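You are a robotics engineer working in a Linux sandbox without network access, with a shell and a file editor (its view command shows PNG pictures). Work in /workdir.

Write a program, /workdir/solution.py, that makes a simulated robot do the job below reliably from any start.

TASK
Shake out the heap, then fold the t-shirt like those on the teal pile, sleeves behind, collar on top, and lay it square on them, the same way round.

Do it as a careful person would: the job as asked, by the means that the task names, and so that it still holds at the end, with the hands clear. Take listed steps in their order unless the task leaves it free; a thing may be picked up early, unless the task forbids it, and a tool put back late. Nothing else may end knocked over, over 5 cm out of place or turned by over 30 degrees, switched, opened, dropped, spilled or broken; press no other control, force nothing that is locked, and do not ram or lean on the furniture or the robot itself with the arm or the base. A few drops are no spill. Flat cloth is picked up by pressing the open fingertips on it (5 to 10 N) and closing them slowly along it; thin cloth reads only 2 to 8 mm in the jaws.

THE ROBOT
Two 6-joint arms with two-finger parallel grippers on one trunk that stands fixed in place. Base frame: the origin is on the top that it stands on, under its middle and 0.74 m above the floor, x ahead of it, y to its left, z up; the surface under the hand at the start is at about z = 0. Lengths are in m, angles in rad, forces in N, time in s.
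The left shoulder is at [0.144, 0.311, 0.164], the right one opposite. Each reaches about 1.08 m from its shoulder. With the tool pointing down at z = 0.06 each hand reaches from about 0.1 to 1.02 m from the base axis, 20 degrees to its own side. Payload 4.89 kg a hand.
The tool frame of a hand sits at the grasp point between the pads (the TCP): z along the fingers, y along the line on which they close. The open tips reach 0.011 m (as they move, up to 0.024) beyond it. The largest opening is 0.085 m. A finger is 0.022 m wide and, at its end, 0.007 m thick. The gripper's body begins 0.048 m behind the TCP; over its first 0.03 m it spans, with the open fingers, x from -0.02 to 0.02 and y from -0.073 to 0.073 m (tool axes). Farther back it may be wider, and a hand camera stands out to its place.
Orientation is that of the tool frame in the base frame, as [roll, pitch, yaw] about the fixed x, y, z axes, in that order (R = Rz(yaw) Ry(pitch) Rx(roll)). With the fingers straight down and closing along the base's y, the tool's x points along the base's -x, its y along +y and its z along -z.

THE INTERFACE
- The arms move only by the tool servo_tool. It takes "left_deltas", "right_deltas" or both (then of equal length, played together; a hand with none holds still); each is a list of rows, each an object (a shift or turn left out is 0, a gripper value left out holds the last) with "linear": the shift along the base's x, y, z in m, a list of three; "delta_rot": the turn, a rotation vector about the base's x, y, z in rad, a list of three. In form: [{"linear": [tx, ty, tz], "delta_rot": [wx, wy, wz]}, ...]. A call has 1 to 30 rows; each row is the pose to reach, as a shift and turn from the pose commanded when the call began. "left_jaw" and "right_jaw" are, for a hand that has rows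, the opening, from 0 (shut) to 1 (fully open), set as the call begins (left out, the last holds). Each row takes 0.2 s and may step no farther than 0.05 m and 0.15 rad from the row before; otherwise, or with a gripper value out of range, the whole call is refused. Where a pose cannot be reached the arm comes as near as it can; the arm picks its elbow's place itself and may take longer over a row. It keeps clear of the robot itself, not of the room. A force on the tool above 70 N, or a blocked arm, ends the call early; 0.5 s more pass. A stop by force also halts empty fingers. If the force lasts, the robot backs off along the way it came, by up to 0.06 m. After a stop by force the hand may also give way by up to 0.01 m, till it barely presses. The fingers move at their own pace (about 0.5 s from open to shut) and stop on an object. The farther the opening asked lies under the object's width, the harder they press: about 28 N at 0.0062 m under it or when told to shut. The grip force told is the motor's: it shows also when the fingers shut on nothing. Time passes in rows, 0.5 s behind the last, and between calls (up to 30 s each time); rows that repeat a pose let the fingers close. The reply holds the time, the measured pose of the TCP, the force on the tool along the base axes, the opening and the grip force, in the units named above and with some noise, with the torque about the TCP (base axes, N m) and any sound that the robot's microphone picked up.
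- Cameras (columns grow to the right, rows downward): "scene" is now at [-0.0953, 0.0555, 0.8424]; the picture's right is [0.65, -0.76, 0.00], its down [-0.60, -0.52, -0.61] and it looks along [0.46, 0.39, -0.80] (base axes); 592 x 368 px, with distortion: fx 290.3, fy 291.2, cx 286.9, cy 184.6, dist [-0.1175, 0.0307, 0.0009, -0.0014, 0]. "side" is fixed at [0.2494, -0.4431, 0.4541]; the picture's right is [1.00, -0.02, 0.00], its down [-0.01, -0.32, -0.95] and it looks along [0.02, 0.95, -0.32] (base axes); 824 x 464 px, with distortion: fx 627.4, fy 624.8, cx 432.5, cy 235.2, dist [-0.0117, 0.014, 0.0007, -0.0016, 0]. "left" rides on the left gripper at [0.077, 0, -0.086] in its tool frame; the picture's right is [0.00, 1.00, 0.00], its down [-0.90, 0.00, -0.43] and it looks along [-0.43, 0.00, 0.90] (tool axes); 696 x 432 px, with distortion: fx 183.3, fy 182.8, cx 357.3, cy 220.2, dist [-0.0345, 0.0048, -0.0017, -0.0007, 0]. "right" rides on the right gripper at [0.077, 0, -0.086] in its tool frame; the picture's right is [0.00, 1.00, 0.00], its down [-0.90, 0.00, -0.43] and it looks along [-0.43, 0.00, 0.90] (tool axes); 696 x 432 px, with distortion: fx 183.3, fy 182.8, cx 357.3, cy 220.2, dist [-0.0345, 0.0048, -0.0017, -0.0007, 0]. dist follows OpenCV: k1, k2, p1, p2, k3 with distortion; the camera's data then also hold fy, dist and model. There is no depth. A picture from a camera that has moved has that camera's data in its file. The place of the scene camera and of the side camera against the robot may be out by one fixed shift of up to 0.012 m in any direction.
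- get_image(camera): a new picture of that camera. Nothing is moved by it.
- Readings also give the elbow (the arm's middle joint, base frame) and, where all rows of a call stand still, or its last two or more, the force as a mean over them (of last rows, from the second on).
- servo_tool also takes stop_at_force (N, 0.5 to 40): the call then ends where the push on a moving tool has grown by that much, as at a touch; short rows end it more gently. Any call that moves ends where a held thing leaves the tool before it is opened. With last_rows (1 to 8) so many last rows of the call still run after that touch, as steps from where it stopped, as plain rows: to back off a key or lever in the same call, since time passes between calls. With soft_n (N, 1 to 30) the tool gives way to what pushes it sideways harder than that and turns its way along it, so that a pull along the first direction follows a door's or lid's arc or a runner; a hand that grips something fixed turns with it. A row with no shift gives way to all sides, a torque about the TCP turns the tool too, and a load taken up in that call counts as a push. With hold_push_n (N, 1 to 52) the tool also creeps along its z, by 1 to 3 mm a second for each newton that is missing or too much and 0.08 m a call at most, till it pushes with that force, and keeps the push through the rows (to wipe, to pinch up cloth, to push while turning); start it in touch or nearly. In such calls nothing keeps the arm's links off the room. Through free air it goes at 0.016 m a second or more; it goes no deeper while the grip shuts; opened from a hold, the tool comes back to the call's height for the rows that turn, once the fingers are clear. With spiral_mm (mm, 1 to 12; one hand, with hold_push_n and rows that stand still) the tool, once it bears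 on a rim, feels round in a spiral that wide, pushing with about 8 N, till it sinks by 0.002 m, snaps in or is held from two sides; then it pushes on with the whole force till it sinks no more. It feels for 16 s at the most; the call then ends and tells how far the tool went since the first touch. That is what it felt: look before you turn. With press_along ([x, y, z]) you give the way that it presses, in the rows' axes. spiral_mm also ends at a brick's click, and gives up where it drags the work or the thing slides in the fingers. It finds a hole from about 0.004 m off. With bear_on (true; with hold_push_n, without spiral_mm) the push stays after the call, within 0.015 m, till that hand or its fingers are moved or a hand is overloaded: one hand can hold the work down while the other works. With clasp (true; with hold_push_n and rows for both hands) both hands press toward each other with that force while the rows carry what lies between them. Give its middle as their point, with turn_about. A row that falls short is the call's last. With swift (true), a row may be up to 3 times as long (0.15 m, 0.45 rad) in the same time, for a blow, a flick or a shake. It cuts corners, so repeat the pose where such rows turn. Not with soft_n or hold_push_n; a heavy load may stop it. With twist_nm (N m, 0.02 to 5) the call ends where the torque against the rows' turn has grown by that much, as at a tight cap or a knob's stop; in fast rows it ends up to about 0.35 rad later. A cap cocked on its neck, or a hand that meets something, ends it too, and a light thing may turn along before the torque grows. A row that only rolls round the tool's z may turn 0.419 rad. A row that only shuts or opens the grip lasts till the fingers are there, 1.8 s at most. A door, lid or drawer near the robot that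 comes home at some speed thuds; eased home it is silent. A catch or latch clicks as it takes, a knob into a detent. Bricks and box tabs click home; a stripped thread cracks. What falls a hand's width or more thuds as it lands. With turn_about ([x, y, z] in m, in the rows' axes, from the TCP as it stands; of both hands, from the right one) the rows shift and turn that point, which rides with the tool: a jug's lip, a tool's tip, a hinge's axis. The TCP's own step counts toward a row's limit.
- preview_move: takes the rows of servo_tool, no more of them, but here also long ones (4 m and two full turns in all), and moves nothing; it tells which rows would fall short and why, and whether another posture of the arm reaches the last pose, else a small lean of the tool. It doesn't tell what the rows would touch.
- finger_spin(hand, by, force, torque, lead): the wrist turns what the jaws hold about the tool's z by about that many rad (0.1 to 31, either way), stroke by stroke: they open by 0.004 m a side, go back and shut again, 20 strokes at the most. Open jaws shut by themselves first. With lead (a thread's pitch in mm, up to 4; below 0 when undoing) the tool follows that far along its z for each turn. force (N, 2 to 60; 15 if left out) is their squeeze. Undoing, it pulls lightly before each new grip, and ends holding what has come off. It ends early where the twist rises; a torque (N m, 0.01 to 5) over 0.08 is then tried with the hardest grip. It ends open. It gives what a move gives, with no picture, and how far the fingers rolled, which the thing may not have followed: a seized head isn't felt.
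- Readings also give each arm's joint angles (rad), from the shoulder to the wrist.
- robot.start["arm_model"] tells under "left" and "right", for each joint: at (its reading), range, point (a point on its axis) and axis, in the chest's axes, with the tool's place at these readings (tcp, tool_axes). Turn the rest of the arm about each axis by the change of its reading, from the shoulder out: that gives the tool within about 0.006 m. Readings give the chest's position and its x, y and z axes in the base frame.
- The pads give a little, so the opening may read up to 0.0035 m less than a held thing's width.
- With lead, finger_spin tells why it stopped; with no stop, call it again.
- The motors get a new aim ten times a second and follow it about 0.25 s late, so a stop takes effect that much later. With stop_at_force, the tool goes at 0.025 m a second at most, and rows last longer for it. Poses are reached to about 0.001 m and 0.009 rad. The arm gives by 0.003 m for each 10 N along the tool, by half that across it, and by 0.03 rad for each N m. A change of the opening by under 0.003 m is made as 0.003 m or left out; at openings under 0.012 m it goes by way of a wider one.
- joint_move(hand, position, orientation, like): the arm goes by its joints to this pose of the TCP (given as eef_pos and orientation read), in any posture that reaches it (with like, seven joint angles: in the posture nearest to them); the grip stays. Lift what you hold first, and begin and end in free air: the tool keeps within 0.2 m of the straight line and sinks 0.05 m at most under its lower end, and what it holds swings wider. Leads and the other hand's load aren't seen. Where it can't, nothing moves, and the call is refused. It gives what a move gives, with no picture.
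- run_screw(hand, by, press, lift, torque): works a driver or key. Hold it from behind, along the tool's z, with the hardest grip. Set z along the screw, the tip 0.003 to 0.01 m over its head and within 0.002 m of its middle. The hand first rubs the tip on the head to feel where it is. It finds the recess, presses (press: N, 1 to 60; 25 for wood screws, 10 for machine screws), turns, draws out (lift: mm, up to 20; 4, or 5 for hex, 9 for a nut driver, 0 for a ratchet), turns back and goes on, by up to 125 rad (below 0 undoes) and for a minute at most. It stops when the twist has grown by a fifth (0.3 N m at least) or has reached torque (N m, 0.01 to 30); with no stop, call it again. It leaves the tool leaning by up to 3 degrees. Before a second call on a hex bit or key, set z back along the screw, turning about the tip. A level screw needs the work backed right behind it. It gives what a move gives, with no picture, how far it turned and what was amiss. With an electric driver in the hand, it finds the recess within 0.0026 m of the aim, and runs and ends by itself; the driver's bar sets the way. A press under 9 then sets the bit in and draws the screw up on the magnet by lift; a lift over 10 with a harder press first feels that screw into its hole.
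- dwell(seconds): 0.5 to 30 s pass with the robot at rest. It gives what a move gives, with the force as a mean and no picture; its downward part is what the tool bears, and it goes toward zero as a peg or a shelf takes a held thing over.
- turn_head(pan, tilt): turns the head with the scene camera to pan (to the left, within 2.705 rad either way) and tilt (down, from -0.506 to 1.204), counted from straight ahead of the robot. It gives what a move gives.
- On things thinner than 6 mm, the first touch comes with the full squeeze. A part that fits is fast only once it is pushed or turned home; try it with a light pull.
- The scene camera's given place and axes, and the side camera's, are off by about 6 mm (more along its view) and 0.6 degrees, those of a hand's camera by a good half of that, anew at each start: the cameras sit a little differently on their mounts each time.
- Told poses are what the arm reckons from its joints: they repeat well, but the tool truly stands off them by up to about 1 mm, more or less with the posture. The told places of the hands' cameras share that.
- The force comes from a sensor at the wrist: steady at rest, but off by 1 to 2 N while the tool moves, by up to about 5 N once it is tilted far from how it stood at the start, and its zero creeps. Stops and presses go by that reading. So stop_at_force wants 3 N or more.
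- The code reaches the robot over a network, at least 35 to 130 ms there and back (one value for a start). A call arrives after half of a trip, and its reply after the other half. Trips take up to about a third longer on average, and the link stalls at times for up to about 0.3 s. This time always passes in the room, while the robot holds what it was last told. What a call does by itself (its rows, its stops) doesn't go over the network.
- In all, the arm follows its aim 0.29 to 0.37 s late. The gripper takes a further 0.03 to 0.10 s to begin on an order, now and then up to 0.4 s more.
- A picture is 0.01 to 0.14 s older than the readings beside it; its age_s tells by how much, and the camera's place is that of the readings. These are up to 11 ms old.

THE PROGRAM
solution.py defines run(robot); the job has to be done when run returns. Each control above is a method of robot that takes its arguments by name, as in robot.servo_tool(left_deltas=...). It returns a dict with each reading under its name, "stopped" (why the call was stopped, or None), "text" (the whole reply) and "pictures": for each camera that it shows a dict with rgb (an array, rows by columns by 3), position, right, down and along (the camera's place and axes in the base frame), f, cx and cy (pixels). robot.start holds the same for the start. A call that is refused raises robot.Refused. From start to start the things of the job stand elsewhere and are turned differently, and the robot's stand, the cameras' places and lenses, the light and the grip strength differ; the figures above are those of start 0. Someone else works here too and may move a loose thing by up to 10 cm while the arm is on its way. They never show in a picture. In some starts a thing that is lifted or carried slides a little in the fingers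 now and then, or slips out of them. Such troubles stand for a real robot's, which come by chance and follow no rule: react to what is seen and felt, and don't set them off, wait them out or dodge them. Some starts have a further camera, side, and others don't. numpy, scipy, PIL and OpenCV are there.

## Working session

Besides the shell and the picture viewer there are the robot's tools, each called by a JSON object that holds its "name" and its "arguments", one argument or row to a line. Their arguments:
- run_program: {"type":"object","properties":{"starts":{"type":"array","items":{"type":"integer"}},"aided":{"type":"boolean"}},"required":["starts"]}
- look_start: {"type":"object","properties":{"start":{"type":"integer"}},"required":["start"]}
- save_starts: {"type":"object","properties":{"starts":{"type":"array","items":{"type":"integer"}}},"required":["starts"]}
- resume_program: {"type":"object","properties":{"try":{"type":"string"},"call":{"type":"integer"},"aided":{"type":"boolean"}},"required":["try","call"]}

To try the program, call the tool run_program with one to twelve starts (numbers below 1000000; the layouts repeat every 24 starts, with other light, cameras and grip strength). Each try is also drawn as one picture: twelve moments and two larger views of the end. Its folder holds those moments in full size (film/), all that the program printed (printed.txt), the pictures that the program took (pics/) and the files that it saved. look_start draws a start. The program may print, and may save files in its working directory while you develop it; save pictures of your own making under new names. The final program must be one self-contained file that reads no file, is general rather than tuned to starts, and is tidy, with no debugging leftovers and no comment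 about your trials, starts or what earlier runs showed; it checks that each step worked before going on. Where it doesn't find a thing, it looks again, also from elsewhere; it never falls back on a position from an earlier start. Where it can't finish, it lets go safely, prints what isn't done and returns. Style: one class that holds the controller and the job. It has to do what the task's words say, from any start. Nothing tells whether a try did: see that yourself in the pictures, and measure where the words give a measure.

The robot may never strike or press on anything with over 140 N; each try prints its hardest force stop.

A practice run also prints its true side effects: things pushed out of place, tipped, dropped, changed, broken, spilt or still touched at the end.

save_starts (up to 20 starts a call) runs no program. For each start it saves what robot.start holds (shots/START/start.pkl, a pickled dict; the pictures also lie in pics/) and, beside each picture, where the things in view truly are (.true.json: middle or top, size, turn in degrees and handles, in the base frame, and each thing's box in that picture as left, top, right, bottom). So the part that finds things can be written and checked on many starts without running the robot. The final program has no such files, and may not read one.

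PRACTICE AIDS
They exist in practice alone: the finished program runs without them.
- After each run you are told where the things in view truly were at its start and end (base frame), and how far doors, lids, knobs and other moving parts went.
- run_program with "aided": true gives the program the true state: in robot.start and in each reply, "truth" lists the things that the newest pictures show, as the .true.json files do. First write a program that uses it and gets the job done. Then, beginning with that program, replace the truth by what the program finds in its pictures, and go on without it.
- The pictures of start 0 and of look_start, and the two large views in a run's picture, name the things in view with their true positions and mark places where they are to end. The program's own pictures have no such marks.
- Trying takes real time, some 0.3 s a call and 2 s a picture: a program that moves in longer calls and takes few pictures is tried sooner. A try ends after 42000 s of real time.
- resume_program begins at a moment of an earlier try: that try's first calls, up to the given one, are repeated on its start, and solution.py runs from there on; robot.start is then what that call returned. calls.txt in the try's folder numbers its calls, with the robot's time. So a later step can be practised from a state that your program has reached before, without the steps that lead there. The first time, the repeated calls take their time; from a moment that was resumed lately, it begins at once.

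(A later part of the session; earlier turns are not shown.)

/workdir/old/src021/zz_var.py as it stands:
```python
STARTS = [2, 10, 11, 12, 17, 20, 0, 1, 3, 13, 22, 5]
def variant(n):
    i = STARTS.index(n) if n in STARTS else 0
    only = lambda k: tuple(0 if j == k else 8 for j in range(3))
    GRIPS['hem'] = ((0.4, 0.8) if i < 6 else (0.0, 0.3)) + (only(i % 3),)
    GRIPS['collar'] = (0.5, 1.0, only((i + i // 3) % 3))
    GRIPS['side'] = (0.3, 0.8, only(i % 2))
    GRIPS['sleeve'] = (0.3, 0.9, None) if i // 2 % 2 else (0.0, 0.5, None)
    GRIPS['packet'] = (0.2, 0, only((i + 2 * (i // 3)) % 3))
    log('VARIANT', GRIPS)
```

```bash
cd /workdir && cat src/c_move.py src/d_plan.py
```

```text
    # ---------------------------------------------------------------- moving

    def call(self, name, **arguments):
        reply = getattr(self.robot, name)(**arguments)
        if "left_eef_pos" in reply:
            self.state = reply
        return reply

    def fill(self, paths, step, turn):
        """Rows from where the hands are through their waypoints, in step with each other."""
        paths = {hand: np.vstack([self.pose(hand), path]) for hand, path in paths.items()}
        moves = np.diff(list(paths.values()), axis=1)
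        counts = np.maximum(np.linalg.norm(moves[..., :3], axis=-1) / step, np.linalg.norm(moves[..., 3:], axis=-1) / turn)
        counts = np.maximum(np.ceil(counts.max(0)), 1).astype(int)
        return {hand: np.vstack([np.linspace(a, b, n + 1)[1:] for a, b, n in zip(path, path[1:], counts)])
                for hand, path in paths.items()}

    def play(self, paths, jaws=None, step=0.046, turn=0.14, **options):
        """Moves the hands through their waypoints together and checks that they arrived."""
        rows = self.fill(paths, step, turn)
        count = max(map(len, rows.values()))
        for part in np.array_split(np.arange(count), -(-count // 30)):
            arguments = {hand + "_jaw": jaw for hand, jaw in (jaws or {}).items()}
            for hand in rows:
                (tcp, rot), (tcps, rots) = self.frame(self.pose(hand)), self.frame(rows[hand][part])
                turns = Rotation.from_matrix(rots @ rot.T).as_rotvec()
                arguments[hand + "_deltas"] = [{"linear": shift.tolist(), "delta_rot": w.tolist()}
                                               for shift, w in zip(tcps - tcp, turns)]
            stopped = self.call("servo_tool", **arguments, **options)["stopped"]
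            if stopped:
                raise RuntimeError("a move was stopped: " + stopped)
            for hand in rows:
                error = self.pose(hand) - rows[hand][part[-1]]
                if np.linalg.norm(error[:3]) > 0.015 or np.linalg.norm(error[3:]) > 0.1:
                    raise RuntimeError(f"the {hand} hand fell short of its goal")

    @staticmethod
    def duration(a, b):
        return np.maximum(np.linalg.norm((b - a)[..., :3], axis=-1) / 0.45, np.linalg.norm((b - a)[..., 3:], axis=-1) / 1.5)

    def way_round(self, goals, seed):
        """Waypoints that take both hands to their goals with room to spare, bettered in turn at random."""
        random = np.random.default_rng(seed)
        share = np.arange(1, 30) / 30
        spare = np.minimum(0.15 * np.minimum(share, 1 - share) - 0.008, 0.012)

        def rate(hand, vias):
            way = np.concatenate([np.linspace(vias[:, k], vias[:, k + 1], 11, axis=1)[:, 1:] for k in range(3)], 1)
            slack, spheres = self.slack(hand, way[:, :-1])
            return slack + 0.003, spheres

        best = {hand: np.linspace(self.pose(hand), goals[hand], 4) for hand in HANDS}
        rated = {hand: [x[0] for x in rate(hand, best[hand][None])] for hand in HANDS}
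        for attempt, hand in enumerate(HANDS * 12):
            room = self.apart(rated["left"][1], rated["right"][1]) - spare
            if min(room.min(), rated["left"][0].min(), rated["right"][0].min()) > 0:
                break
            vias = best[hand] + np.zeros((120, 1, 1))
            vias[1::3, 1:3] = best[hand][np.sort(random.integers(0, 4, (40, 2)))]
            spread = np.linspace(0, 1.4 - 0.04 * attempt, 120)[:, None, None] * [0.1, 0.15, 0.1, 0.2, 0.25, 0.25]
            vias[:, 1:3] += spread * (0.7 * random.normal(size=(120, 1, 6)) + 0.6 * random.normal(size=(120, 2, 6)))
            vias[1:, 1:3, 2] = np.maximum(vias[1:, 1:3, 2], 0.11)
            slack, spheres = rate(hand, vias)
            cost = (self.strain(slack) + self.strain(self.apart(spheres, rated[OTHER[hand]][1]) - spare)).sum(1)
            k = (cost + 3 * self.duration(vias[:, :-1], vias[:, 1:]).sum(1)).argmin()
            best[hand], rated[hand] = vias[k], (slack[k], spheres[k])
        return {hand: via[1:] for hand, via in best.items()}

    def travel(self, goals, jaws=None):
        """Takes the empty hands to their goals; if they are held up, they try another way."""
        before = {hand: self.pose(hand) for hand in HANDS}
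        for attempt in range(3):
            try:
                return self.play(self.way_round({**before, **goals}, attempt), jaws, step=0.09, turn=0.28, swift=True)
            except RuntimeError:
                if attempt == 2:
                    raise

    def ring(self, radii, count):
        """The origin and points on circles round it."""
        return np.vstack([[0, 0]] + [r * self.unit(np.arange(count) * 2 * np.pi / count) for r in radii])

    def lens(self, hand):
        """A hand's camera in the axes of its tool."""
        picture, start = self.robot.start["pictures"][hand], self.robot.start
        rot = Rotation.from_euler("xyz", start[hand + "_orientation"]).as_matrix()
        axes = {key: np.asarray(picture[key]) @ rot for key in ("right", "down", "along")}
        return dict(picture, position=(np.asarray(picture["position"]) - start[hand + "_eef_pos"]) @ rot, **axes)

    def look(self, centre, points, height, central=0.3, hands=HANDS, shun=()):
        """Brings a hand camera over a place, with the points in plain sight and its yaw far from those to shun; gives the hand."""
        points = np.c_[points, np.zeros(len(points))]
        best = (np.inf, None, None)
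        for hand in hands:
            lens, other = self.lens(hand), OTHER[hand]
            views = np.array([[*(centre + shift), z, yaw, *lean] for shift in self.ring((0.06, 0.13), 6)
                              for z in (height, height + 0.08) for yaw in np.arange(-4, 4.1, 0.5)
                              for lean in self.ring((0.35,), 6)])
            eyes = views[:, :3].copy()
            rots = self.frame(views)[1]
            views[:, :3] += rots @ ([0, 0, TIP] - lens["position"])
            slack, spheres = self.slack(hand, views)
            inside = self.project(lens, (points - self.frame(views)[0][:, None]) @ rots)[2]
            cost = (self.strain(slack) + 30 * (~inside).mean(1) + 0.25 * self.duration(self.pose(hand), views)
                    + central * (((eyes[:, :2] - centre) / 0.06) ** 2).sum(1) + 3 * (eyes[:, 2] - height)
                    + sum(1.5 * np.cos(views[:, 3] - yaw) for yaw in shun))
            keep = np.argsort(cost)[:700]
            cost[keep] += 30 * self.hidden(eyes[keep], points, *self.screens(hand, views[keep], True)).mean(1)
            keep = keep[np.argsort(cost[keep])[:15]]
            now = self.pose(other)
            rests = np.array([now] + [[x, SIDE[other] * y, z, yaw, 0, 0] for x in (0.05, 0.2, 0.35, 0.5)
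                                      for y in (0.0, 0.2, 0.35, 0.5, 0.65, 0.8) for z in (0.17, 0.4)
                                      for yaw in (now[3], np.clip(now[3], -1.5, 1.5))])
            rest_slack, rest_spheres = self.slack(other, rests)
            screens, radii = self.screens(other, rests, False)
            total = (cost[keep, None] + self.strain(rest_slack) + 0.25 * self.duration(now, rests)
                     + self.strain(self.apart(spheres[keep, None], rest_spheres[None]) - 0.02)
                     + 30 * self.hidden(eyes[keep, None], points, screens[None], radii).mean(-1))
            i, j = np.unravel_index(total.argmin(), total.shape)
            if total[i, j] < best[0]:
                best = (total[i, j], hand, {hand: views[keep[i]], other: rests[j]})
        self.travel(best[2], {best[1]: 1.0})
        return best[1]

    def holding(self, hand):
        return 0.001 < self.state[hand + "_grip_width"] < 0.025

    def pinch(self, poses, inward):
        """Presses the open fingertips on the cloth and shuts them by steps; a miss is tried farther in."""
        for _ in range(3):
            down = {hand: [pose + [0, 0, 0.02, 0, 0, 0], pose] for hand, pose in poses.items()}
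            self.play(self.ease(down) if len(down) == 2 else down)
            for jaw in (0.5, 0.33, 0.17):
                self.call("servo_tool", hold_push_n=7.0, press_along=[0, 0, -1],
                          **{hand + "_deltas": [{}] for hand in poses}, **{hand + "_jaw": jaw for hand in poses})
            self.call("servo_tool", **{hand + "_deltas": [{}] for hand in poses}, **{hand + "_jaw": 0.0 for hand in poses})
            poses = {hand: pose + np.r_[0.006 * inward[hand], 0, 0, 0, 0]
                     for hand, pose in poses.items() if not self.holding(hand)}
            if not poses:
                return
            self.play({hand: [pose + [0, 0, 0.04, 0, 0, 0]] * 3 for hand, pose in poses.items()}, dict.fromkeys(poses, 0.7))
        raise RuntimeError("the fingers did not catch the cloth")

    def carry(self, first, last):
        """Plays a stretch of the planned paths with cloth in the hands."""
        self.play(self.ease({hand: path[first:last] for hand, path in self.paths.items()}))
        if not all(map(self.holding, HANDS)):
            raise RuntimeError("the cloth slipped out of the fingers")

    def draw_taut(self, slack):
        """Moves the hands apart by steps, from that waypoint toward the next, until the cloth pulls."""
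        left, right = self.paths["left"], self.paths["right"]
        line, span = self.unit(self.angle(left[slack] - right[slack])), np.linalg.norm((left - right)[slack:slack + 2, :2], axis=1)

        def tension():
            return np.subtract(self.state["right_ft_force"], self.state["left_ft_force"])[:2] @ line / 2
        zero = tension()
        for share in np.arange(0.02, span[1] + 0.045 - span[0], 0.02) / (span[1] - span[0]):
            shares = np.r_[share, share, [min(share, 1)] * 4]
            poses = {hand: path[slack] + shares * (path[slack + 1] - path[slack]) for hand, path in self.paths.items()}
            self.play({hand: [pose] for hand, pose in poses.items()})
            if tension() - zero > 1.5:
                break
        for hand, path in self.paths.items():
            path[slack + 1:, :2] += poses[hand][:2] - path[slack + 1, :2]

    def release(self, jaw=0.3):
        """Opens the fingers and leaves by the last two waypoints."""
        paths, self.paths = self.paths, None
        self.play({hand: paths[hand][[-3, -3, -2, -1]] for hand in HANDS}, dict.fromkeys(HANDS, jaw))

    def let_go(self):
        """Takes what the hands still hold to the nearer end of their paths, opens them and lifts them."""
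        paths, self.paths = self.paths, None
        with suppress(RuntimeError, self.robot.Refused):
            if paths and any(self.holding(hand) for hand in HANDS):
                here = sum(np.linalg.norm((path - self.pose(hand))[1:-2, :3], axis=1) for hand, path in paths.items()).argmin() + 1
                rest = np.s_[here:0:-1] if 2 * here < len(paths["left"]) - 1 else np.s_[here:-2]
                self.play(self.ease({hand: path[rest] + [0, 0, 0.015, 0, 0, 0] for hand, path in paths.items()}))
        with suppress(RuntimeError, self.robot.Refused):
            self.play({hand: [self.pose(hand)] * 3 + [self.pose(hand) + HOVER] for hand in HANDS}, dict.fromkeys(HANDS, 0.5))

    # ---------------------------------------------------------------- planning two-handed strokes

    def stroke(self, hand, tips, grips, turn=0.0, toward=0.0, tilt=0.0, roll=0.06, slide=None):
        """The ways in which a hand can pinch at the first of the tips and let go at the last.

        A grip is (heading from the pinch to the cloth's edge, cost): the fingers close along it, the
        outer one lower by roll. On the way the hand turns by turn, and should lean by tilt toward
        a heading that turns with it. A way begins above the pinch and ends drawn back, or slid
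        along, and lifted."""
        turn, tilt = (np.broadcast_to(x, len(tips)) for x in (turn, tilt))
        azimuth = self.angle(tips[0, :2] - SHOULDER[:2] * [1, SIDE[hand]]) + 0.3 * SIDE[hand]
        ways, costs, axes = [], [], []
        for outward, cost in grips:
            for yaw in outward + np.pi * np.arange(-4.5, 5):
                if abs(yaw + turn[[0, -1]] - azimuth).max() < 3.5:
                    lean = tilt[:, None] * self.unit(toward + turn) + roll * self.unit(outward + turn)
                    ways.append(np.c_[tips, yaw + turn, lean])
                    costs.append(cost + 0.03 * abs(yaw - azimuth))
                    axes.append(self.axes(outward))
        ways, axes = np.array(ways), np.array(axes)
        leans = self.ring((0.2, 0.42, 0.68, 0.95), 8)
        poses = np.repeat(ways[:, :, None], len(leans), 2)
        poses[..., 4:] += leans
        at_pinch = np.array([(roll + more, pitch) for pitch in np.linspace(-0.625, 0.625, 11) for more in (-0.08, 0, 0.1)])
        poses[:, 0, :, 4:] = at_pinch @ axes
        poses[:, 0, :, 2] += 0.011 * abs(at_pinch[:, 1]) + 0.03 * np.maximum(abs(at_pinch[:, 0]) - 0.06, 0)
        offsets = poses[..., 4:] - ways[:, :, None, 4:]
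        cost = np.r_[2.0, [0.3] * (len(tips) - 2), 2.5][:, None] * (offsets ** 2).sum(-1)
        cost[:, 0] += np.array(costs)[:, None] + 40 * (at_pinch[:, 0] - roll) ** 2
        back = poses[:, -1:].copy()
        back[..., :3] += -0.04 * self.frame(back)[1][..., 2] if slide is None else slide
        ends = [0, *range(len(tips)), -1, -1]
        return self.choices(hand, np.concatenate([poses[:, :1] + HOVER, poses, back, back + HOVER], 1), offsets[:, ends],
                            np.pad(cost, ((0, 0), (1, 2), (0, 0))), np.r_[20, [1.5] * (len(tips) - 1), 40, 3])

    def choices(self, hand, poses, offsets, cost, stiffness):
        """Poses by way, waypoint and lean, with what each costs and what each change of lean costs."""
        slack, spheres = self.slack(hand, poses)
        square = ((offsets[:, 1:, :, None] - offsets[:, :-1, None]) ** 2).sum(-1)
        change = square * np.reshape(stiffness, (-1, 1, 1)) + 30 * np.maximum(square - 0.3, 0)
        return {"poses": poses, "spheres": spheres.astype("f4"), "cost": cost + self.strain(slack), "change": change}

    def ease(self, paths):
        """Fills paths in by short steps, leaning the hands a little more where that keeps them clear."""
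        strokes = {}
        for hand, rows in self.fill(paths, 0.045, 0.1).items():
            leans = self.ring((0.05, 0.11, 0.19, 0.3), 8)
            offsets = np.zeros((1, len(rows), 1, 1)) + leans
            cost = np.r_[100, [2] * (len(rows) - 2), 100][:, None] * (offsets ** 2).sum(-1)
            strokes[hand] = self.choices(hand, rows[:, None] + np.pad(offsets, [(0, 0)] * 3 + [(4, 0)]), offsets, cost, 60)
        return self.solve(strokes)[1]

    @staticmethod
    def cheapest(stroke):
        """What each way of a stroke costs at least, leaving the other arm out of account."""
        total = stroke["cost"][:, 0]
        for k in range(1, stroke["cost"].shape[1]):
            total = (total[:, None] + stroke["change"][:, k - 1]).min(-1) + stroke["cost"][:, k]
        return total.min(-1)

    def solve(self, strokes):
        """The best pair of paths for the strokes of both hands, and its cost."""
        left, right = strokes["left"], strokes["right"]
        bounds, best = self.cheapest(left)[:, None] + self.cheapest(right), (np.inf, None)
        for i, j in zip(*np.unravel_index(np.argsort(bounds, None)[:5], bounds.shape)):
            if bounds[i, j] > best[0] - 0.2 or (best[1] and bounds[i, j] > 40):
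                break
            cost = (left["cost"][i, :, :, None] + right["cost"][j, :, None]
                    + self.strain(self.apart(left["spheres"][i, :, :, None], right["spheres"][j, :, None])))
            for k in range(1, len(cost)):
                moved = (cost[k - 1] + left["change"][i, k - 1, :, :, None]).min(1)
                cost[k] += (moved[:, None] + right["change"][j, k - 1]).min(2)
            if cost[-1].min() < best[0]:
                run = [np.unravel_index(cost[-1].argmin(), cost[-1].shape)]
                for k in range(len(cost) - 2, -1, -1):
                    total = cost[k] + left["change"][i, k, run[0][0], :, None] + right["change"][j, k, run[0][1]]
                    run.insert(0, np.unravel_index(total.argmin(), total.shape))
                points, run = np.arange(len(cost)), np.array(run)
                best = (cost[-1].min(), {"left": left["poses"][i, points, run[:, 0]], "right": right["poses"][j, points, run[:, 1]]})
        return best

    def either_way(self, points, plan):
        """The better plan of the two ways in which the hands can share two points."""
        line = (points[0] - points[1]) / np.linalg.norm(points[0] - points[1])
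        shares = [share for share, sign in (((0, 1), 1), ((1, 0), -1)) if sign * line[1] > -0.55]
        return min((plan(dict(zip(HANDS, share))) for share in shares), key=lambda found: found[0])

    def route(self, points, body, lift, end, heading, half, lay):
        """Lifts two points toward the body of the cloth, carries them and lays them at an end.

        Gives for each point its tips and its side of the heading, and the turn, and the cost
        of the hanging cloth coming near the robot."""
        line = points[0] - points[1]
        side = np.sign(line @ self.unit(heading[0] + np.pi / 2))
        turn = self.wrap(heading[1] - self.angle(side * line) + np.pi / 2)
        up = np.array([[*(points.mean(0) + s * body), z, 0, np.linalg.norm(line) / 2] for s, z in lift])
        down = np.array([[*(end + s * self.unit(heading[1])), z, turn, 0] for s, z in lay])
        down[:, 4] = half
        count = int(np.ceil(np.linalg.norm((down[0] - up[-1]) / [0.14, 0.14, 0.14, 0.5, 0.1])))
        way = np.vstack([up, np.linspace(up[-1], down[0], max(count, 2) + 1)[1:-1], down])
        across = way[:, 4:] * self.unit(self.angle(line) + way[:, 3])
        tips = [np.c_[way[:, :2] + sign * across, way[:, 2]] for sign in (1, -1)]
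        curtain = way[None, :, :2] + np.linspace(-1.2, 1.2, 7)[:, None, None] * across
        near = np.min([np.linalg.norm(curtain - at, axis=-1) - r for at, r in FOOTINGS], (0, 1))
        return tips, way[:, 3], 20 * np.maximum(0.03 - near, 0).sum()

    def plan_shake(self, corners, level, hang, end, heading, side):
        """Takes two corners, spreads them and lays the shirt with its free end trailing; side is the left hand's."""
        points, (span, drop) = np.array([point for point, _ in corners]), hang
        spans = np.repeat([min(np.linalg.norm(points[0] - points[1]), 0.8 * span), span], (1, 5))
        lift = np.c_[[0, 0, 0], level + np.array([0.002, 0.15, drop - 0.04])]
        lay = [(-drop, drop + 0.06)] * 2 + [(-drop, drop - 0.05), (-0.22, 0.17), (-0.11, 0.105), (0, 0.04)]

        def plan(share):
            line = points[share["left"]] - points[share["right"]]
            tips, turn, cost = self.route(points, np.zeros(2), lift, end, (self.angle(side * line) - np.pi / 2, heading), spans / 2, lay)
            found = self.solve({hand: self.stroke(hand, tips[k], [(corners[k][1] + a, 0.15 * abs(a)) for a in (-0.8, 0, 0.8, 1.57)], turn)
                                for hand, k in share.items()})
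            return found[0] + cost + 0.5 * turn[-1] ** 2, found[1]
        return self.either_way(points, plan)

    def plan_hem(self, points, outward, place):
        """Takes the hem's corners and lays the shirt on its other face at a place (middle, heading of its hem)."""
        centre, heading = place

        def plan(share):
            tips, turn, cost = self.route(points, -self.unit(outward), LIFT_BY_HEM, centre + 0.19 * self.unit(heading),
                                          (outward + np.pi, heading), np.linalg.norm(points[0] - points[1]) / 2 + 0.002, LAY_BY_HEM)
            unroll = np.r_[0.045 * self.unit(heading), -0.004]
            found = self.solve({hand: self.stroke(hand, tips[k], [(outward, 0)], turn, slide=unroll) for hand, k in share.items()})
            return found[0] + cost + 0.5 * turn[-1] ** 2, found[1]
        return self.either_way(points, plan)

    def plan_side(self, points, middle, heading, sign, line):
        """Folds a side over the back by its sleeve and its hem, along a line that far from the middle at each."""
        normal = heading + sign * np.pi / 2
        out = self.unit(normal)
        beyond = np.maximum((points - middle) @ out - line, 0.01)
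        sweep = np.linspace(0, np.pi, 7)
        grips = [[(normal + a, 1.2 * abs(a)) for a in (-0.6, 0, 0.6)], [(normal, 0), (normal - sign * 0.6, 1.2)]]

        def plan(share):
            strokes = {}
            for hand, k in share.items():
                inward = beyond[k] - (beyond[k] - BEND[k] * sweep / np.pi) * np.cos(sweep)
                tips = np.c_[points[k] - inward[:, None] * out, 0.003 + 0.75 * beyond[k] * np.sin(sweep) + 0.012 * sweep / np.pi]
                tips[0, 2] = TOUCH
                tips[:, :2] += (k == 0) * V["slant"] * np.outer(1 - np.cos(sweep), self.unit(heading)) / 2
                strokes[hand] = self.stroke(hand, tips, grips[k], 0.0, normal, -0.6 * sweep / np.pi)
            return self.solve(strokes)
        return self.either_way(points, plan)

    def plan_halve(self, points, heading, travel):
        """Takes the strip by one end and turns that over, toward a heading, onto the other."""
        sweep = np.linspace(0, np.pi, 9)
        way = np.c_[travel / 2 * (1 - np.cos(sweep))[:, None] * self.unit(heading),
                    TOUCH + 0.38 * travel * np.sin(sweep) + 0.032 * sweep / np.pi]
        return self.either_way(points, lambda share: self.solve({
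            hand: self.stroke(hand, np.r_[points[k], 0] + way, [(heading + np.pi, 0)], 0.0, heading, 0.5 * sweep / np.pi)
            for hand, k in share.items()}))

    def plan_stack(self, points, heading):
        """Takes the packet at two points of its fold and lays it on the pile, its collar landing first."""
        pile = self.pile
        end = pile["centre"] - (pile["size"][0] / 2 - 0.04) * self.unit(pile["heading"])
        tips, turn, cost = self.route(points, self.unit(heading), LIFT_BY_FOLD, end,
                                      (heading + np.pi * (V["carry"] == "fold"), pile["heading"] + np.pi),
                                      np.linalg.norm(points[0] - points[1]) / 2, np.add(LAY_BY_FOLD, [0, pile["top"]]))
        total, paths = self.either_way(points, lambda share: self.solve({
            hand: self.stroke(hand, tips[k], [(heading + np.pi, 0)], turn, roll=0.15) for hand, k in share.items()}))
        return total + cost + 0.1 * turn[-1] ** 2, paths

    # ---------------------------------------------------------------- choosing places on the table

    @staticmethod
    def rim(corners):
        """Points along a line through corners and along its mirror image."""
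        half = np.linspace(corners[:-1], corners[1:], 3, endpoint=False).reshape(-1, 2)
        return np.vstack([half, corners[-1:], half * [1, -1], np.multiply(corners[-1:], [1, -1])])

    def crowding(self, points, margin):
        """How far points (..., n, 2) are from having a free margin of table round them."""
        free = np.min([np.linalg.norm(points - at, axis=-1) - r for at, r in FOOTINGS]
                      + [self.to_box(points, self.pile), self.on_table(points)], 0)
        return np.maximum(margin - free, 0)

    def awkward(self, pairs):
        """A rough cost for the two hands to be at pairs of points (..., n, 2, 2)."""
        reach = np.linalg.norm(pairs[..., None, :] - SHOULDER[:2] * [[1, 1], [1, -1]], axis=-1)
        cost = (np.maximum(0.33 - reach, 0) / 0.1) ** 2 + (np.maximum(reach - 0.8, 0) / 0.12) ** 2
        line = pairs[..., 0, :] - pairs[..., 1, :]
        slant = line[..., 1] / np.linalg.norm(line, axis=-1)
        straight = cost[..., 0, 0] + cost[..., 1, 1] + 6 * np.maximum(-slant, 0)
        return np.minimum(straight, cost[..., 0, 1] + cost[..., 1, 0] + 6 * np.maximum(slant, 0)).sum(-1)

    def best_place(self, rough, exact, good):
        """The best of all places (x, y, heading): sifted by a rough cost, decided by the exact one.

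        The search goes on while a place with a good exact cost could still win."""
        places = np.stack(np.meshgrid(np.arange(0.1, 0.8, 0.02), np.arange(-0.7, 0.7, 0.02),
                                      np.arange(-np.pi, np.pi, np.pi / 24)), -1).reshape(-1, 3)
        places = places[self.crowding(places[:, :2], 0.1) == 0]
        costs = np.concatenate([rough(part[:, None, :2], part[:, 2]) for part in np.array_split(places, 20)])
        found = []
        while len(found) < 6 or (len(found) < 24 and costs.min() + good < min(found)[0]):
            k = costs.argmin()
            cost = exact(places[k, :2], places[k, 2])
            found.append((costs[k] + cost, len(found), places[k].copy()))
            offset = np.c_[places[:, :2] - places[k, :2], 0.2 * self.wrap(places[:, 2] - places[k, 2])]
            costs[np.linalg.norm(offset, axis=1) < (0.055 if cost < 2.5 * good else 0.08)] += 100
        place = min(found)[2]
        self.costs = sorted(found)
        return place[:2], place[2]

    def folding_place(self):
        """Where to lay the shirt out so that it lies clear and every fold is within reach."""
        both = np.array([[1, 1], [1, -1]])
        body = self.rim([(0.235, 0), (0.235, 0.08), (0.21, 0.16), (0.03, 0.16), (-0.16, 0.16), (-0.22, 0.05), (-0.22, 0)])
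        sleeves = self.rim([(-0.04, 0.22), (-0.11, 0.26), (-0.16, 0.16)])
        hem, cuff, shoulder = (np.array(point) * both for point in ((0.205, 0.155), (-0.11, 0.255), (-0.185, 0.055)))
        pairs = np.array([hem, hem * [-1.4, 1], [cuff[0], hem[0]], [cuff[1], hem[1]], shoulder, shoulder * [-1.25, 1]])

        def rough(centres, headings):
            axes = self.axes(headings)
            return (200 * self.crowding(centres + body @ axes, 0.035).max(-1) + 100 * self.crowding(centres + sleeves @ axes, 0.035).max(-1)
                    + 0.5 * self.awkward(centres[:, None] + pairs @ axes[:, None]) + 0.3 * self.wrap(headings - self.pile["heading"]) ** 2)

        def exact(centre, heading):
            hems, cuffs, shoulders = (centre + points @ self.axes(heading) for points in (hem, cuff, shoulder))
            parts = [self.plan_hem(hems - 0.33 * self.unit(heading), heading + np.pi, (centre, heading)),
                     *(self.plan_side(np.array([cuffs[k], hems[k]]), centre, heading, 1 - 2 * k, V["strip"] / 2 + 0.015) for k in (0, 1)),
                     *((self.plan_halve(shoulders + 0.385 * self.unit(heading), heading + np.pi, 0.36),
                        self.plan_stack(shoulders + 0.173 * self.unit(heading), heading + np.pi)) if V["carry"] == "flip" else
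                       (self.plan_halve(shoulders, heading, 0.375), self.plan_stack(shoulders + 0.215 * self.unit(heading), heading)))]
            self.parts.append((centre, heading, [round(float(p[0]), 1) for p in parts]))
            return sum(cost for cost, _ in parts)
        self.parts = []
        return self.best_place(rough, exact, 7)

    def spreading_place(self, corners, level, hang, place):
        """Where to lay the shirt after shaking it so that its free end can be taken: the plan and the place."""
        both, longer = np.array([[1, 1], [1, -1]]), np.array([hang[1] / BY_CUFFS[1], 1])
        body = self.rim([(-0.17, 0), (-0.17, 0.16), (0, 0.16)]) * longer
        top = self.rim([(0.06, 0.2), (0.14, 0.22), (0.14, 0)]) * longer
        hem = np.array([-0.14, 0.14]) * both * longer
        pairs = np.array([hem, np.array([0.15, 0.21]) * both * longer, np.array([-0.19, 0.21]) * both * longer])
        side = np.sign(np.cos(place[1]))

        def rough(centres, headings):
            axes = self.axes(headings)
            return (300 * self.crowding(centres + body @ axes, 0.04).max(-1) + 40 * self.crowding(centres + top @ axes, 0.02).max(-1)
                    + 0.5 * self.awkward(centres[:, None] + pairs @ axes[:, None]) + 1.5 * self.wrap(headings - place[1]) ** 2
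                    + 8 * ((centres[:, 0] - place[0]) ** 2).sum(-1))

        def plan(centre, heading):
            return self.plan_shake(corners, level, hang, centre + 0.15 * longer[0] * self.unit(heading), heading, side)

        def exact(centre, heading):
            parts = [plan(centre, heading), self.plan_hem(centre + hem @ self.axes(heading), heading + np.pi, place)]
            self.parts.append((centre, heading, [round(float(p[0]), 1) for p in parts]))
            return sum(cost for cost, _ in parts)
        self.parts = []
        centre, heading = self.best_place(rough, exact, 4)
        return plan(centre, heading), (centre, heading)
```

```bash
cd /workdir && cat src/e_job.py src/z_dev.py src/zz_var.py
```

```text
    # ---------------------------------------------------------------- the job

    def look_round(self):
        """Pictures of the whole table from the head, with the arms out of the way."""
        self.travel({hand: np.array([0.42, 0.45 * SIDE[hand], 0.4, 0, 0, 0]) for hand in HANDS})
        pictures = []
        for pan in np.array([0.9, 0, -0.9]) * np.copysign(1, self.state["head pan, tilt"][0]):
            self.call("turn_head", pan=float(pan), tilt=1.1)
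            pictures.append(self.picture("scene"))
        self.call("turn_head", pan=0.0, tilt=1.05)
        return pictures

    def survey(self):
        """Finds the table and the pile; gives the rough place of the heap."""
        pictures = self.look_round()
        self.table = self.find_table(pictures)
        things = self.find_things(pictures + [self.picture(hand) for hand in HANDS])
        if len(things) < 2:
            raise RuntimeError("the heap and the pile were not both found")
        self.calibrate(things[0])
        return things[1]

    def find_pile(self, centre):
        """Measures the pile from above; gives the hand that saw it."""
        for height in (0.36, 0.46):
            hand = self.look(centre, centre + self.ring((0.08, 0.42 * height), 16), height)
            pile = self.measure_pile(self.picture(hand), centre, self.pile["top"] if self.pile else 0.04)
            if pile:
                self.pile = pile
                return hand
        raise RuntimeError("the pile could not be made out")

    def calibrate(self, centre):
        """Looks at the pile from several sides with both hands, to learn its height and how the cameras sit."""
        for _ in range(2):
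            first = self.find_pile(centre)
            centre, views = self.pile["centre"], [(first, self.pile["picture"])]
            for hand, count in ((first, 2), (OTHER[first], 3)):
                yaws = [self.pose(hand)[3]] if hand == first else []
                for shift in self.ring((0.1,), count)[1:]:
                    self.look(centre + shift, centre + self.ring((0.06, 0.12), 8), 0.36, 0.15, [hand], yaws)
                    yaws.append(self.pose(hand)[3])
                    views.append((hand, self.picture(hand)))
            fit = self.fit_mounts(views)
            if fit:
                self.mounts, top = fit
                self.pile = self.measure_pile(self.remount(views[0][1], self.mounts[first]), centre, top) or self.pile
                return

    def see_shirt(self, centre, heading, size, height, z=0.004):
        """Looks down on the shirt, expected within a box of that size; again if a part is out of sight."""
        spots = np.array([(a, b) for a in np.linspace(-0.5, 0.5, 5) for b in np.linspace(-0.5, 0.5, 5) if abs(a * b) < 0.2])
        for attempt in range(3):
            hand = self.look(centre, centre + spots * size @ self.axes(heading), height + 0.03 * attempt, 0.15)
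            shape = self.outline(self.picture(hand), centre, max(size) / 2 + 0.15, z)
            if not shape:
                things = [thing for thing in self.find_things(self.look_round()) if self.to_box(thing, self.pile) > 0]
                centre = things[0] if things else centre
            elif shape["cut"] > 0.06 and not attempt:
                box = self.box_round(shape["points"])
                centre, heading, size = box["centre"], box["heading"], box["size"] + 0.08
            else:
                return shape
        raise RuntimeError("the shirt was not found")

    def take(self, plan, shape):
        """Pinches the cloth as a plan begins."""
        cost, paths = plan
        if cost > 80:
            raise RuntimeError("the cloth lies out of the hands' reach")
        middle = shape["points"].mean(0)
        self.travel({hand: path[0] for hand, path in paths.items()}, dict.fromkeys(HANDS, 0.7))
        self.paths = paths
        self.pinch({hand: path[1] for hand, path in paths.items()},
                   {hand: self.unit(self.angle(middle - path[1, :2])) for hand, path in paths.items()})

    def shake_out(self, shape, corners, hang, place, level=0.0):
        """Takes the shirt by two corners, shakes it open and lays it down; gives its outline and its free end's heading."""
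        plan, (centre, heading) = self.spreading_place(corners, level, hang, place)
        self.take(plan, shape)
        self.carry(2, -7)
        self.draw_taut(-8)
        jerk = np.r_[0.04 * self.unit(heading), -0.06, 0, 0, 0]
        self.play({hand: [path[-7] + k * jerk for k in (1, 1, 0, 0) * 3 + (0, 0)] for hand, path in self.paths.items()},
                  step=0.1, swift=True)
        self.carry(-6, -2)
        self.release()
        return self.see_shirt(centre, heading, (hang[1] + 0.08, 0.48), 0.46), heading + np.pi

    def turn_over(self, shape, outward, place):
        """Takes the shirt by its hem and lays it flat on its other face."""
        for _ in range(2):
            points = np.array([point for point, _ in self.find_corners(shape, outward)])
            outward = self.angle(points[0] - points[1]) - np.pi / 2
        self.take(self.plan_hem(points, outward, place), shape)
        self.carry(2, -2)
        self.release()

    def lies_flat(self, shape, heading):
        """Whether the shirt lies on its front with its trunk flat and both sleeves out."""
        if shape["print"] > 0.0007 or np.ptp(shape["points"] @ self.unit(heading)) < 0.38:
            return False
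        middle, heading, length = self.centre_line(shape, heading)
        amiss, sleeve = self.flatness(shape, middle - length / 2 * self.unit(heading), heading)
        return amiss < 0.004 and sleeve > 0.18

    def spread_out(self, heap, place):
        """Shakes and turns the shirt until it lies flat on its front; gives its outline and its hem's heading."""
        shape, expected = self.see_shirt(heap, 0.0, (0.32, 0.32), 0.42), 0.0
        for _ in range(5):
            heading, likeness = self.find_hem(shape, expected)
            if likeness < 0.87:
                shape, expected = self.shake_out(shape, self.find_cuffs(shape), BY_CUFFS, place)
            elif not self.lies_flat(shape, heading):
                self.turn_over(shape, heading, place)
                shape, expected = self.see_shirt(*place, (0.5, 0.56), 0.5), place[1]
            else:
                return shape, heading
        raise RuntimeError("the shirt could not be laid flat")

    def fold_sides(self, shape, heading):
        """Folds both sides with their sleeves over the back; gives the strip's middle and heading."""
        middle, heading, _ = self.centre_line(shape, heading)
        widths = V["strip"] + np.array([0, -0.008])
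        for sign in (1, -1):
            if sign < 0:
                shape = self.see_shirt(middle - 0.06 * self.unit(heading + np.pi / 2), heading, (0.48, 0.42), 0.46)
            points = np.array([self.outermost(shape, heading + sign * (np.pi / 2 + 0.25), 0.017),
                               self.outermost(shape, heading + sign * np.pi / 4)])
            stations = (points - middle) @ self.unit(heading)
            line = DRAG + widths - (widths / 2 if sign > 0 else self.fold_edge(shape, middle, heading, stations))
            self.take(self.plan_side(points, middle, heading, sign, line), shape)
            self.carry(2, -2)
            self.release()
        return middle, heading

    def halve(self, middle, heading):
        """Folds the collar end over onto the hem; gives the packet's middle and heading."""
        shape = self.see_shirt(middle, heading, (0.5, 0.26), 0.44, 0.008)
        strip = self.fit_box(shape["points"], heading, (0.15, 0.9))
        sign = 1 if V["carry"] == "flip" else -1
        points, ahead, length = self.find_end(shape, strip, sign), self.unit(strip["heading"]), self.pile["size"][0] + 0.005
        neck = strip["centre"] - strip["size"][0] / 2 * ahead
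        heading = strip["heading"] + np.pi * (sign > 0)
        self.take(self.plan_halve(points, heading, 2 * abs(length + (0.015 if sign > 0 else -0.005) - (points[0] - neck) @ ahead)), shape)
        self.carry(2, -2)
        self.release()
        return neck + length * ahead + length / 2 * self.unit(heading), heading

    def stack(self, middle, heading):
        """Lays the packet on the pile, collar over collar."""
        self.find_pile(self.pile["centre"])
        shape = self.see_shirt(middle, heading, (0.3, 0.26), 0.38, 0.012)
        packet = self.fit_box(shape["points"], heading)
        self.take(self.plan_stack(self.find_end(shape, packet, -1), packet["heading"]), shape)
        hang = -2 - len(LAY_BY_FOLD)
        self.carry(2, hang + 1)
        self.call("dwell", seconds=0.5)
        self.carry(hang + 1, -2)
        self.release(0.35)

    def check(self):
        """The outline of the shirt on the pile, and what is amiss with it."""
        pile = self.pile
        picture = self.picture(self.look(pile["centre"], pile["centre"] + self.ring((0.08, 0.16), 8), 0.38))
        grid, colours, seen = self.plan_view(picture, pile["centre"], 0.3, pile["top"] + PACKET / 2)
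        whole = ndimage.binary_fill_holes(self.blobs(grid, self.teal(colours, seen), 0.01)[0])
        shape = {"points": grid[whole], "depth": ndimage.distance_transform_edt(whole)[whole] * CELL - CELL / 2}
        spots, found, scores = self.find_print(picture, pile["top"] + PACKET)
        return shape, self.to_box(shape["points"], pile).max(), (found - spots) @ self.axes(pile["heading"]).T, scores

    def take_off(self, shape, place):
        """Takes the shirt off the pile by its shoulders and shakes it out."""
        corners = [(point, self.pile["heading"]) for point in self.find_end(shape, self.pile, 1)]
        return self.shake_out(shape, corners, BY_SHOULDERS, place, self.pile["top"] + 0.008)

    def do_job(self):
        try:
            heap = self.survey()
            place = self.folding_place()
            self.stack(*self.halve(*self.fold_sides(*self.spread_out(heap, place))))
            shape, trailing = self.take_off(self.check()[0], place)
            if self.find_hem(shape, trailing)[1] < 0.87:
                shape, trailing = self.shake_out(shape, self.find_corners(shape, trailing), BY_HEM, place)
                self.find_hem(shape, trailing + np.pi)
        except (RuntimeError, self.robot.Refused) as trouble:
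            self.let_go()
            print("Not done:", trouble)


def run(robot):
    ShirtFolder(robot).do_job()


import os, pickle, time, traceback, builtins, copy
np.set_printoptions(precision=3, suppress=True, linewidth=200)
_log = None
def log(*a):
    global _log
    _log = _log or open('log.txt', 'a')
    builtins.print(*a, file=_log, flush=True)
class Enough(Exception): pass
class Dev(ShirtFolder):
    step = 'start'; count = 0; extra = True; last = None
    def call(self, name, **k):
        t = time.time(); r = super().call(name, **k); L = self.state
        n = max([len(v) for kk, v in k.items() if kk.endswith('deltas')] + [0])
        log('   ', name, n, 't', L['t'], 'real %.0f' % (time.time() - t), *[x for h in HANDS for x in (h[0].upper(), self.pose(h), L[h + '_ft_force'], L[h + '_grip_width'])], r.get('stopped') or '')
        return r
    def save(self, p, name):
        f = '%02d_%s_%s.pkl' % (self.count, self.step, name); p['pile'] = self.pile and {k: v for k, v in self.pile.items() if k != 'picture'}; pickle.dump((p, None), open(f, 'wb')); self.count += 1; return f
    def picture(self, cam):
        p = super().picture(cam); self.last = (p, self.save(p, 'look' if cam != 'scene' else 'scene')); return p
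    def snap(self, name, cams):
        for cam in cams:
            if self.extra and cam in self.robot.start['pictures']: self.save(self.robot.get_image(camera=cam)['pictures'][cam], name + cam[:2])
    def take(self, plan, shape):
        cost, paths = plan
        p, f = self.last; p['marks'] = [(k, path[i, :2]) for path in paths.values() for k, i in ((0, 1), (1, -3))]; pickle.dump((p, None), open(f, 'wb'))
        log('PLAN', self.step, 'cost %.1f' % cost, 'apart %.3f' % self.apart(*[self.arm(h, paths[h])[1] for h in HANDS]).min() if len(paths) == 2 else '')
        for h, p in paths.items(): log('PLAN  ', h, 'slack %.3f' % self.slack(h, p)[0].min(), p[1], p[-3], 'spin %.0f leans %.2f %.2f' % (np.degrees(p[-3, 3] - p[1, 3]), np.linalg.norm(p[1, 4:]), np.linalg.norm(p[-3, 4:])))
        super().take(plan, shape); log('PINCH', self.step, [self.state[h + '_grip_width'] for h in HANDS])
    def carry(self, first, last):
        if self.step == 'stack' and last == -2:
            self.snap('hang', ('side', 'scene'))
        super().carry(first, last)
    def release(self, *a):
        if self.step in ('stack', 'halve'): self.snap('down', ('side', 'scene'))
        super().release(*a)
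    def fit_mounts(self, views):
        r = super().fit_mounts(views); log('MOUNTS', r and ({k: 1000 * v for k, v in r[0].items()}, r[1]), [self.find_print(p, self.pile['top'])[2] for _, p in views]); return r
    def check(self):
        self.step = 'check'; r = super().check(); log('CHECK', self.state['t'], 'over %.3f' % r[1], 'shift', r[2].mean(0), 'worst', abs(r[2]).max(0), 'scores', r[3]); return r
    def folding_place(self):
        self.place = super().folding_place(); log('PLACE', self.place); return self.place
    def centre_line(self, *a):
        r = super().centre_line(*a); log('FLAT', r); return r
    def flatness(self, *a):
        r = super().flatness(*a); log('AMISS', r); return r
    def find_hem(self, shape, *a):
        r = super().find_hem(shape, *a); log('HEM', np.array(r), 'print %.4f cut %.2f area %.3f length %.3f' % (shape['print'], shape['cut'], len(shape['points']) * CELL ** 2, np.ptp(shape['points'] @ self.unit(r[0])))); return r
    def fit_box(self, *a):
        r = super().fit_box(*a); log('BOX', self.step, r['centre'], '%.3f' % r['heading'], r['size']); return r
def _stage(name):
    f = getattr(ShirtFolder, name)
    def g(self, *a, **k):
        if self.state['t'] > LIMIT.get((self.step, name), 1e9): raise Enough(name)
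        old = self.step; self.step = name if old not in ('take_off', 'check') or name != 'shake_out' else 'redo'; log('STEP', name, self.state['t'], a if len(str(a)) < 300 else '')
        try: r = f(self, *a, **k)
        except RuntimeError as e: log('FAIL', name, self.state['t'], e); raise
        finally: self.step = old
        log('DONE', name, self.state['t'], r if len(str(r)) < 300 else '', [self.pile[k] for k in ('centre', 'heading', 'size', 'top')] if name in ('survey', 'stack') else ''); return r
    setattr(Dev, name, g)
for _n in ('survey', 'spread_out', 'shake_out', 'turn_over', 'fold_sides', 'halve', 'stack', 'take_off', 'let_go'): _stage(_n)
def run(robot):
    n = int(os.getcwd().split('start')[-1]); variant(n)
    try: Dev(robot).do_job()
    except Exception: log(traceback.format_exc()); print(traceback.format_exc())
STARTS = {2: ('fold', .165, 0), 6: ('fold', .165, 0), 21: ('fold', .165, 0), 8: ('fold', .165, .03), 3: ('fold', .165, .03), 10: ('fold', .165, .03),
          11: ('flip', .165, 0), 14: ('flip', .165, 0), 22: ('flip', .165, 0), 18: ('flip', .165, .03), 9: ('flip', .165, .03), 15: ('flip', .165, .03)}
LIMIT = {('spread_out', 'shake_out'): 100, ('spread_out', 'turn_over'): 140, ('check', 'take_off'): 250, ('check', 'shake_out'): 270}
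def variant(n):
    V.update(zip(('carry', 'strip', 'slant'), STARTS.get(n, STARTS[2])))
    log('VARIANT', V)
```

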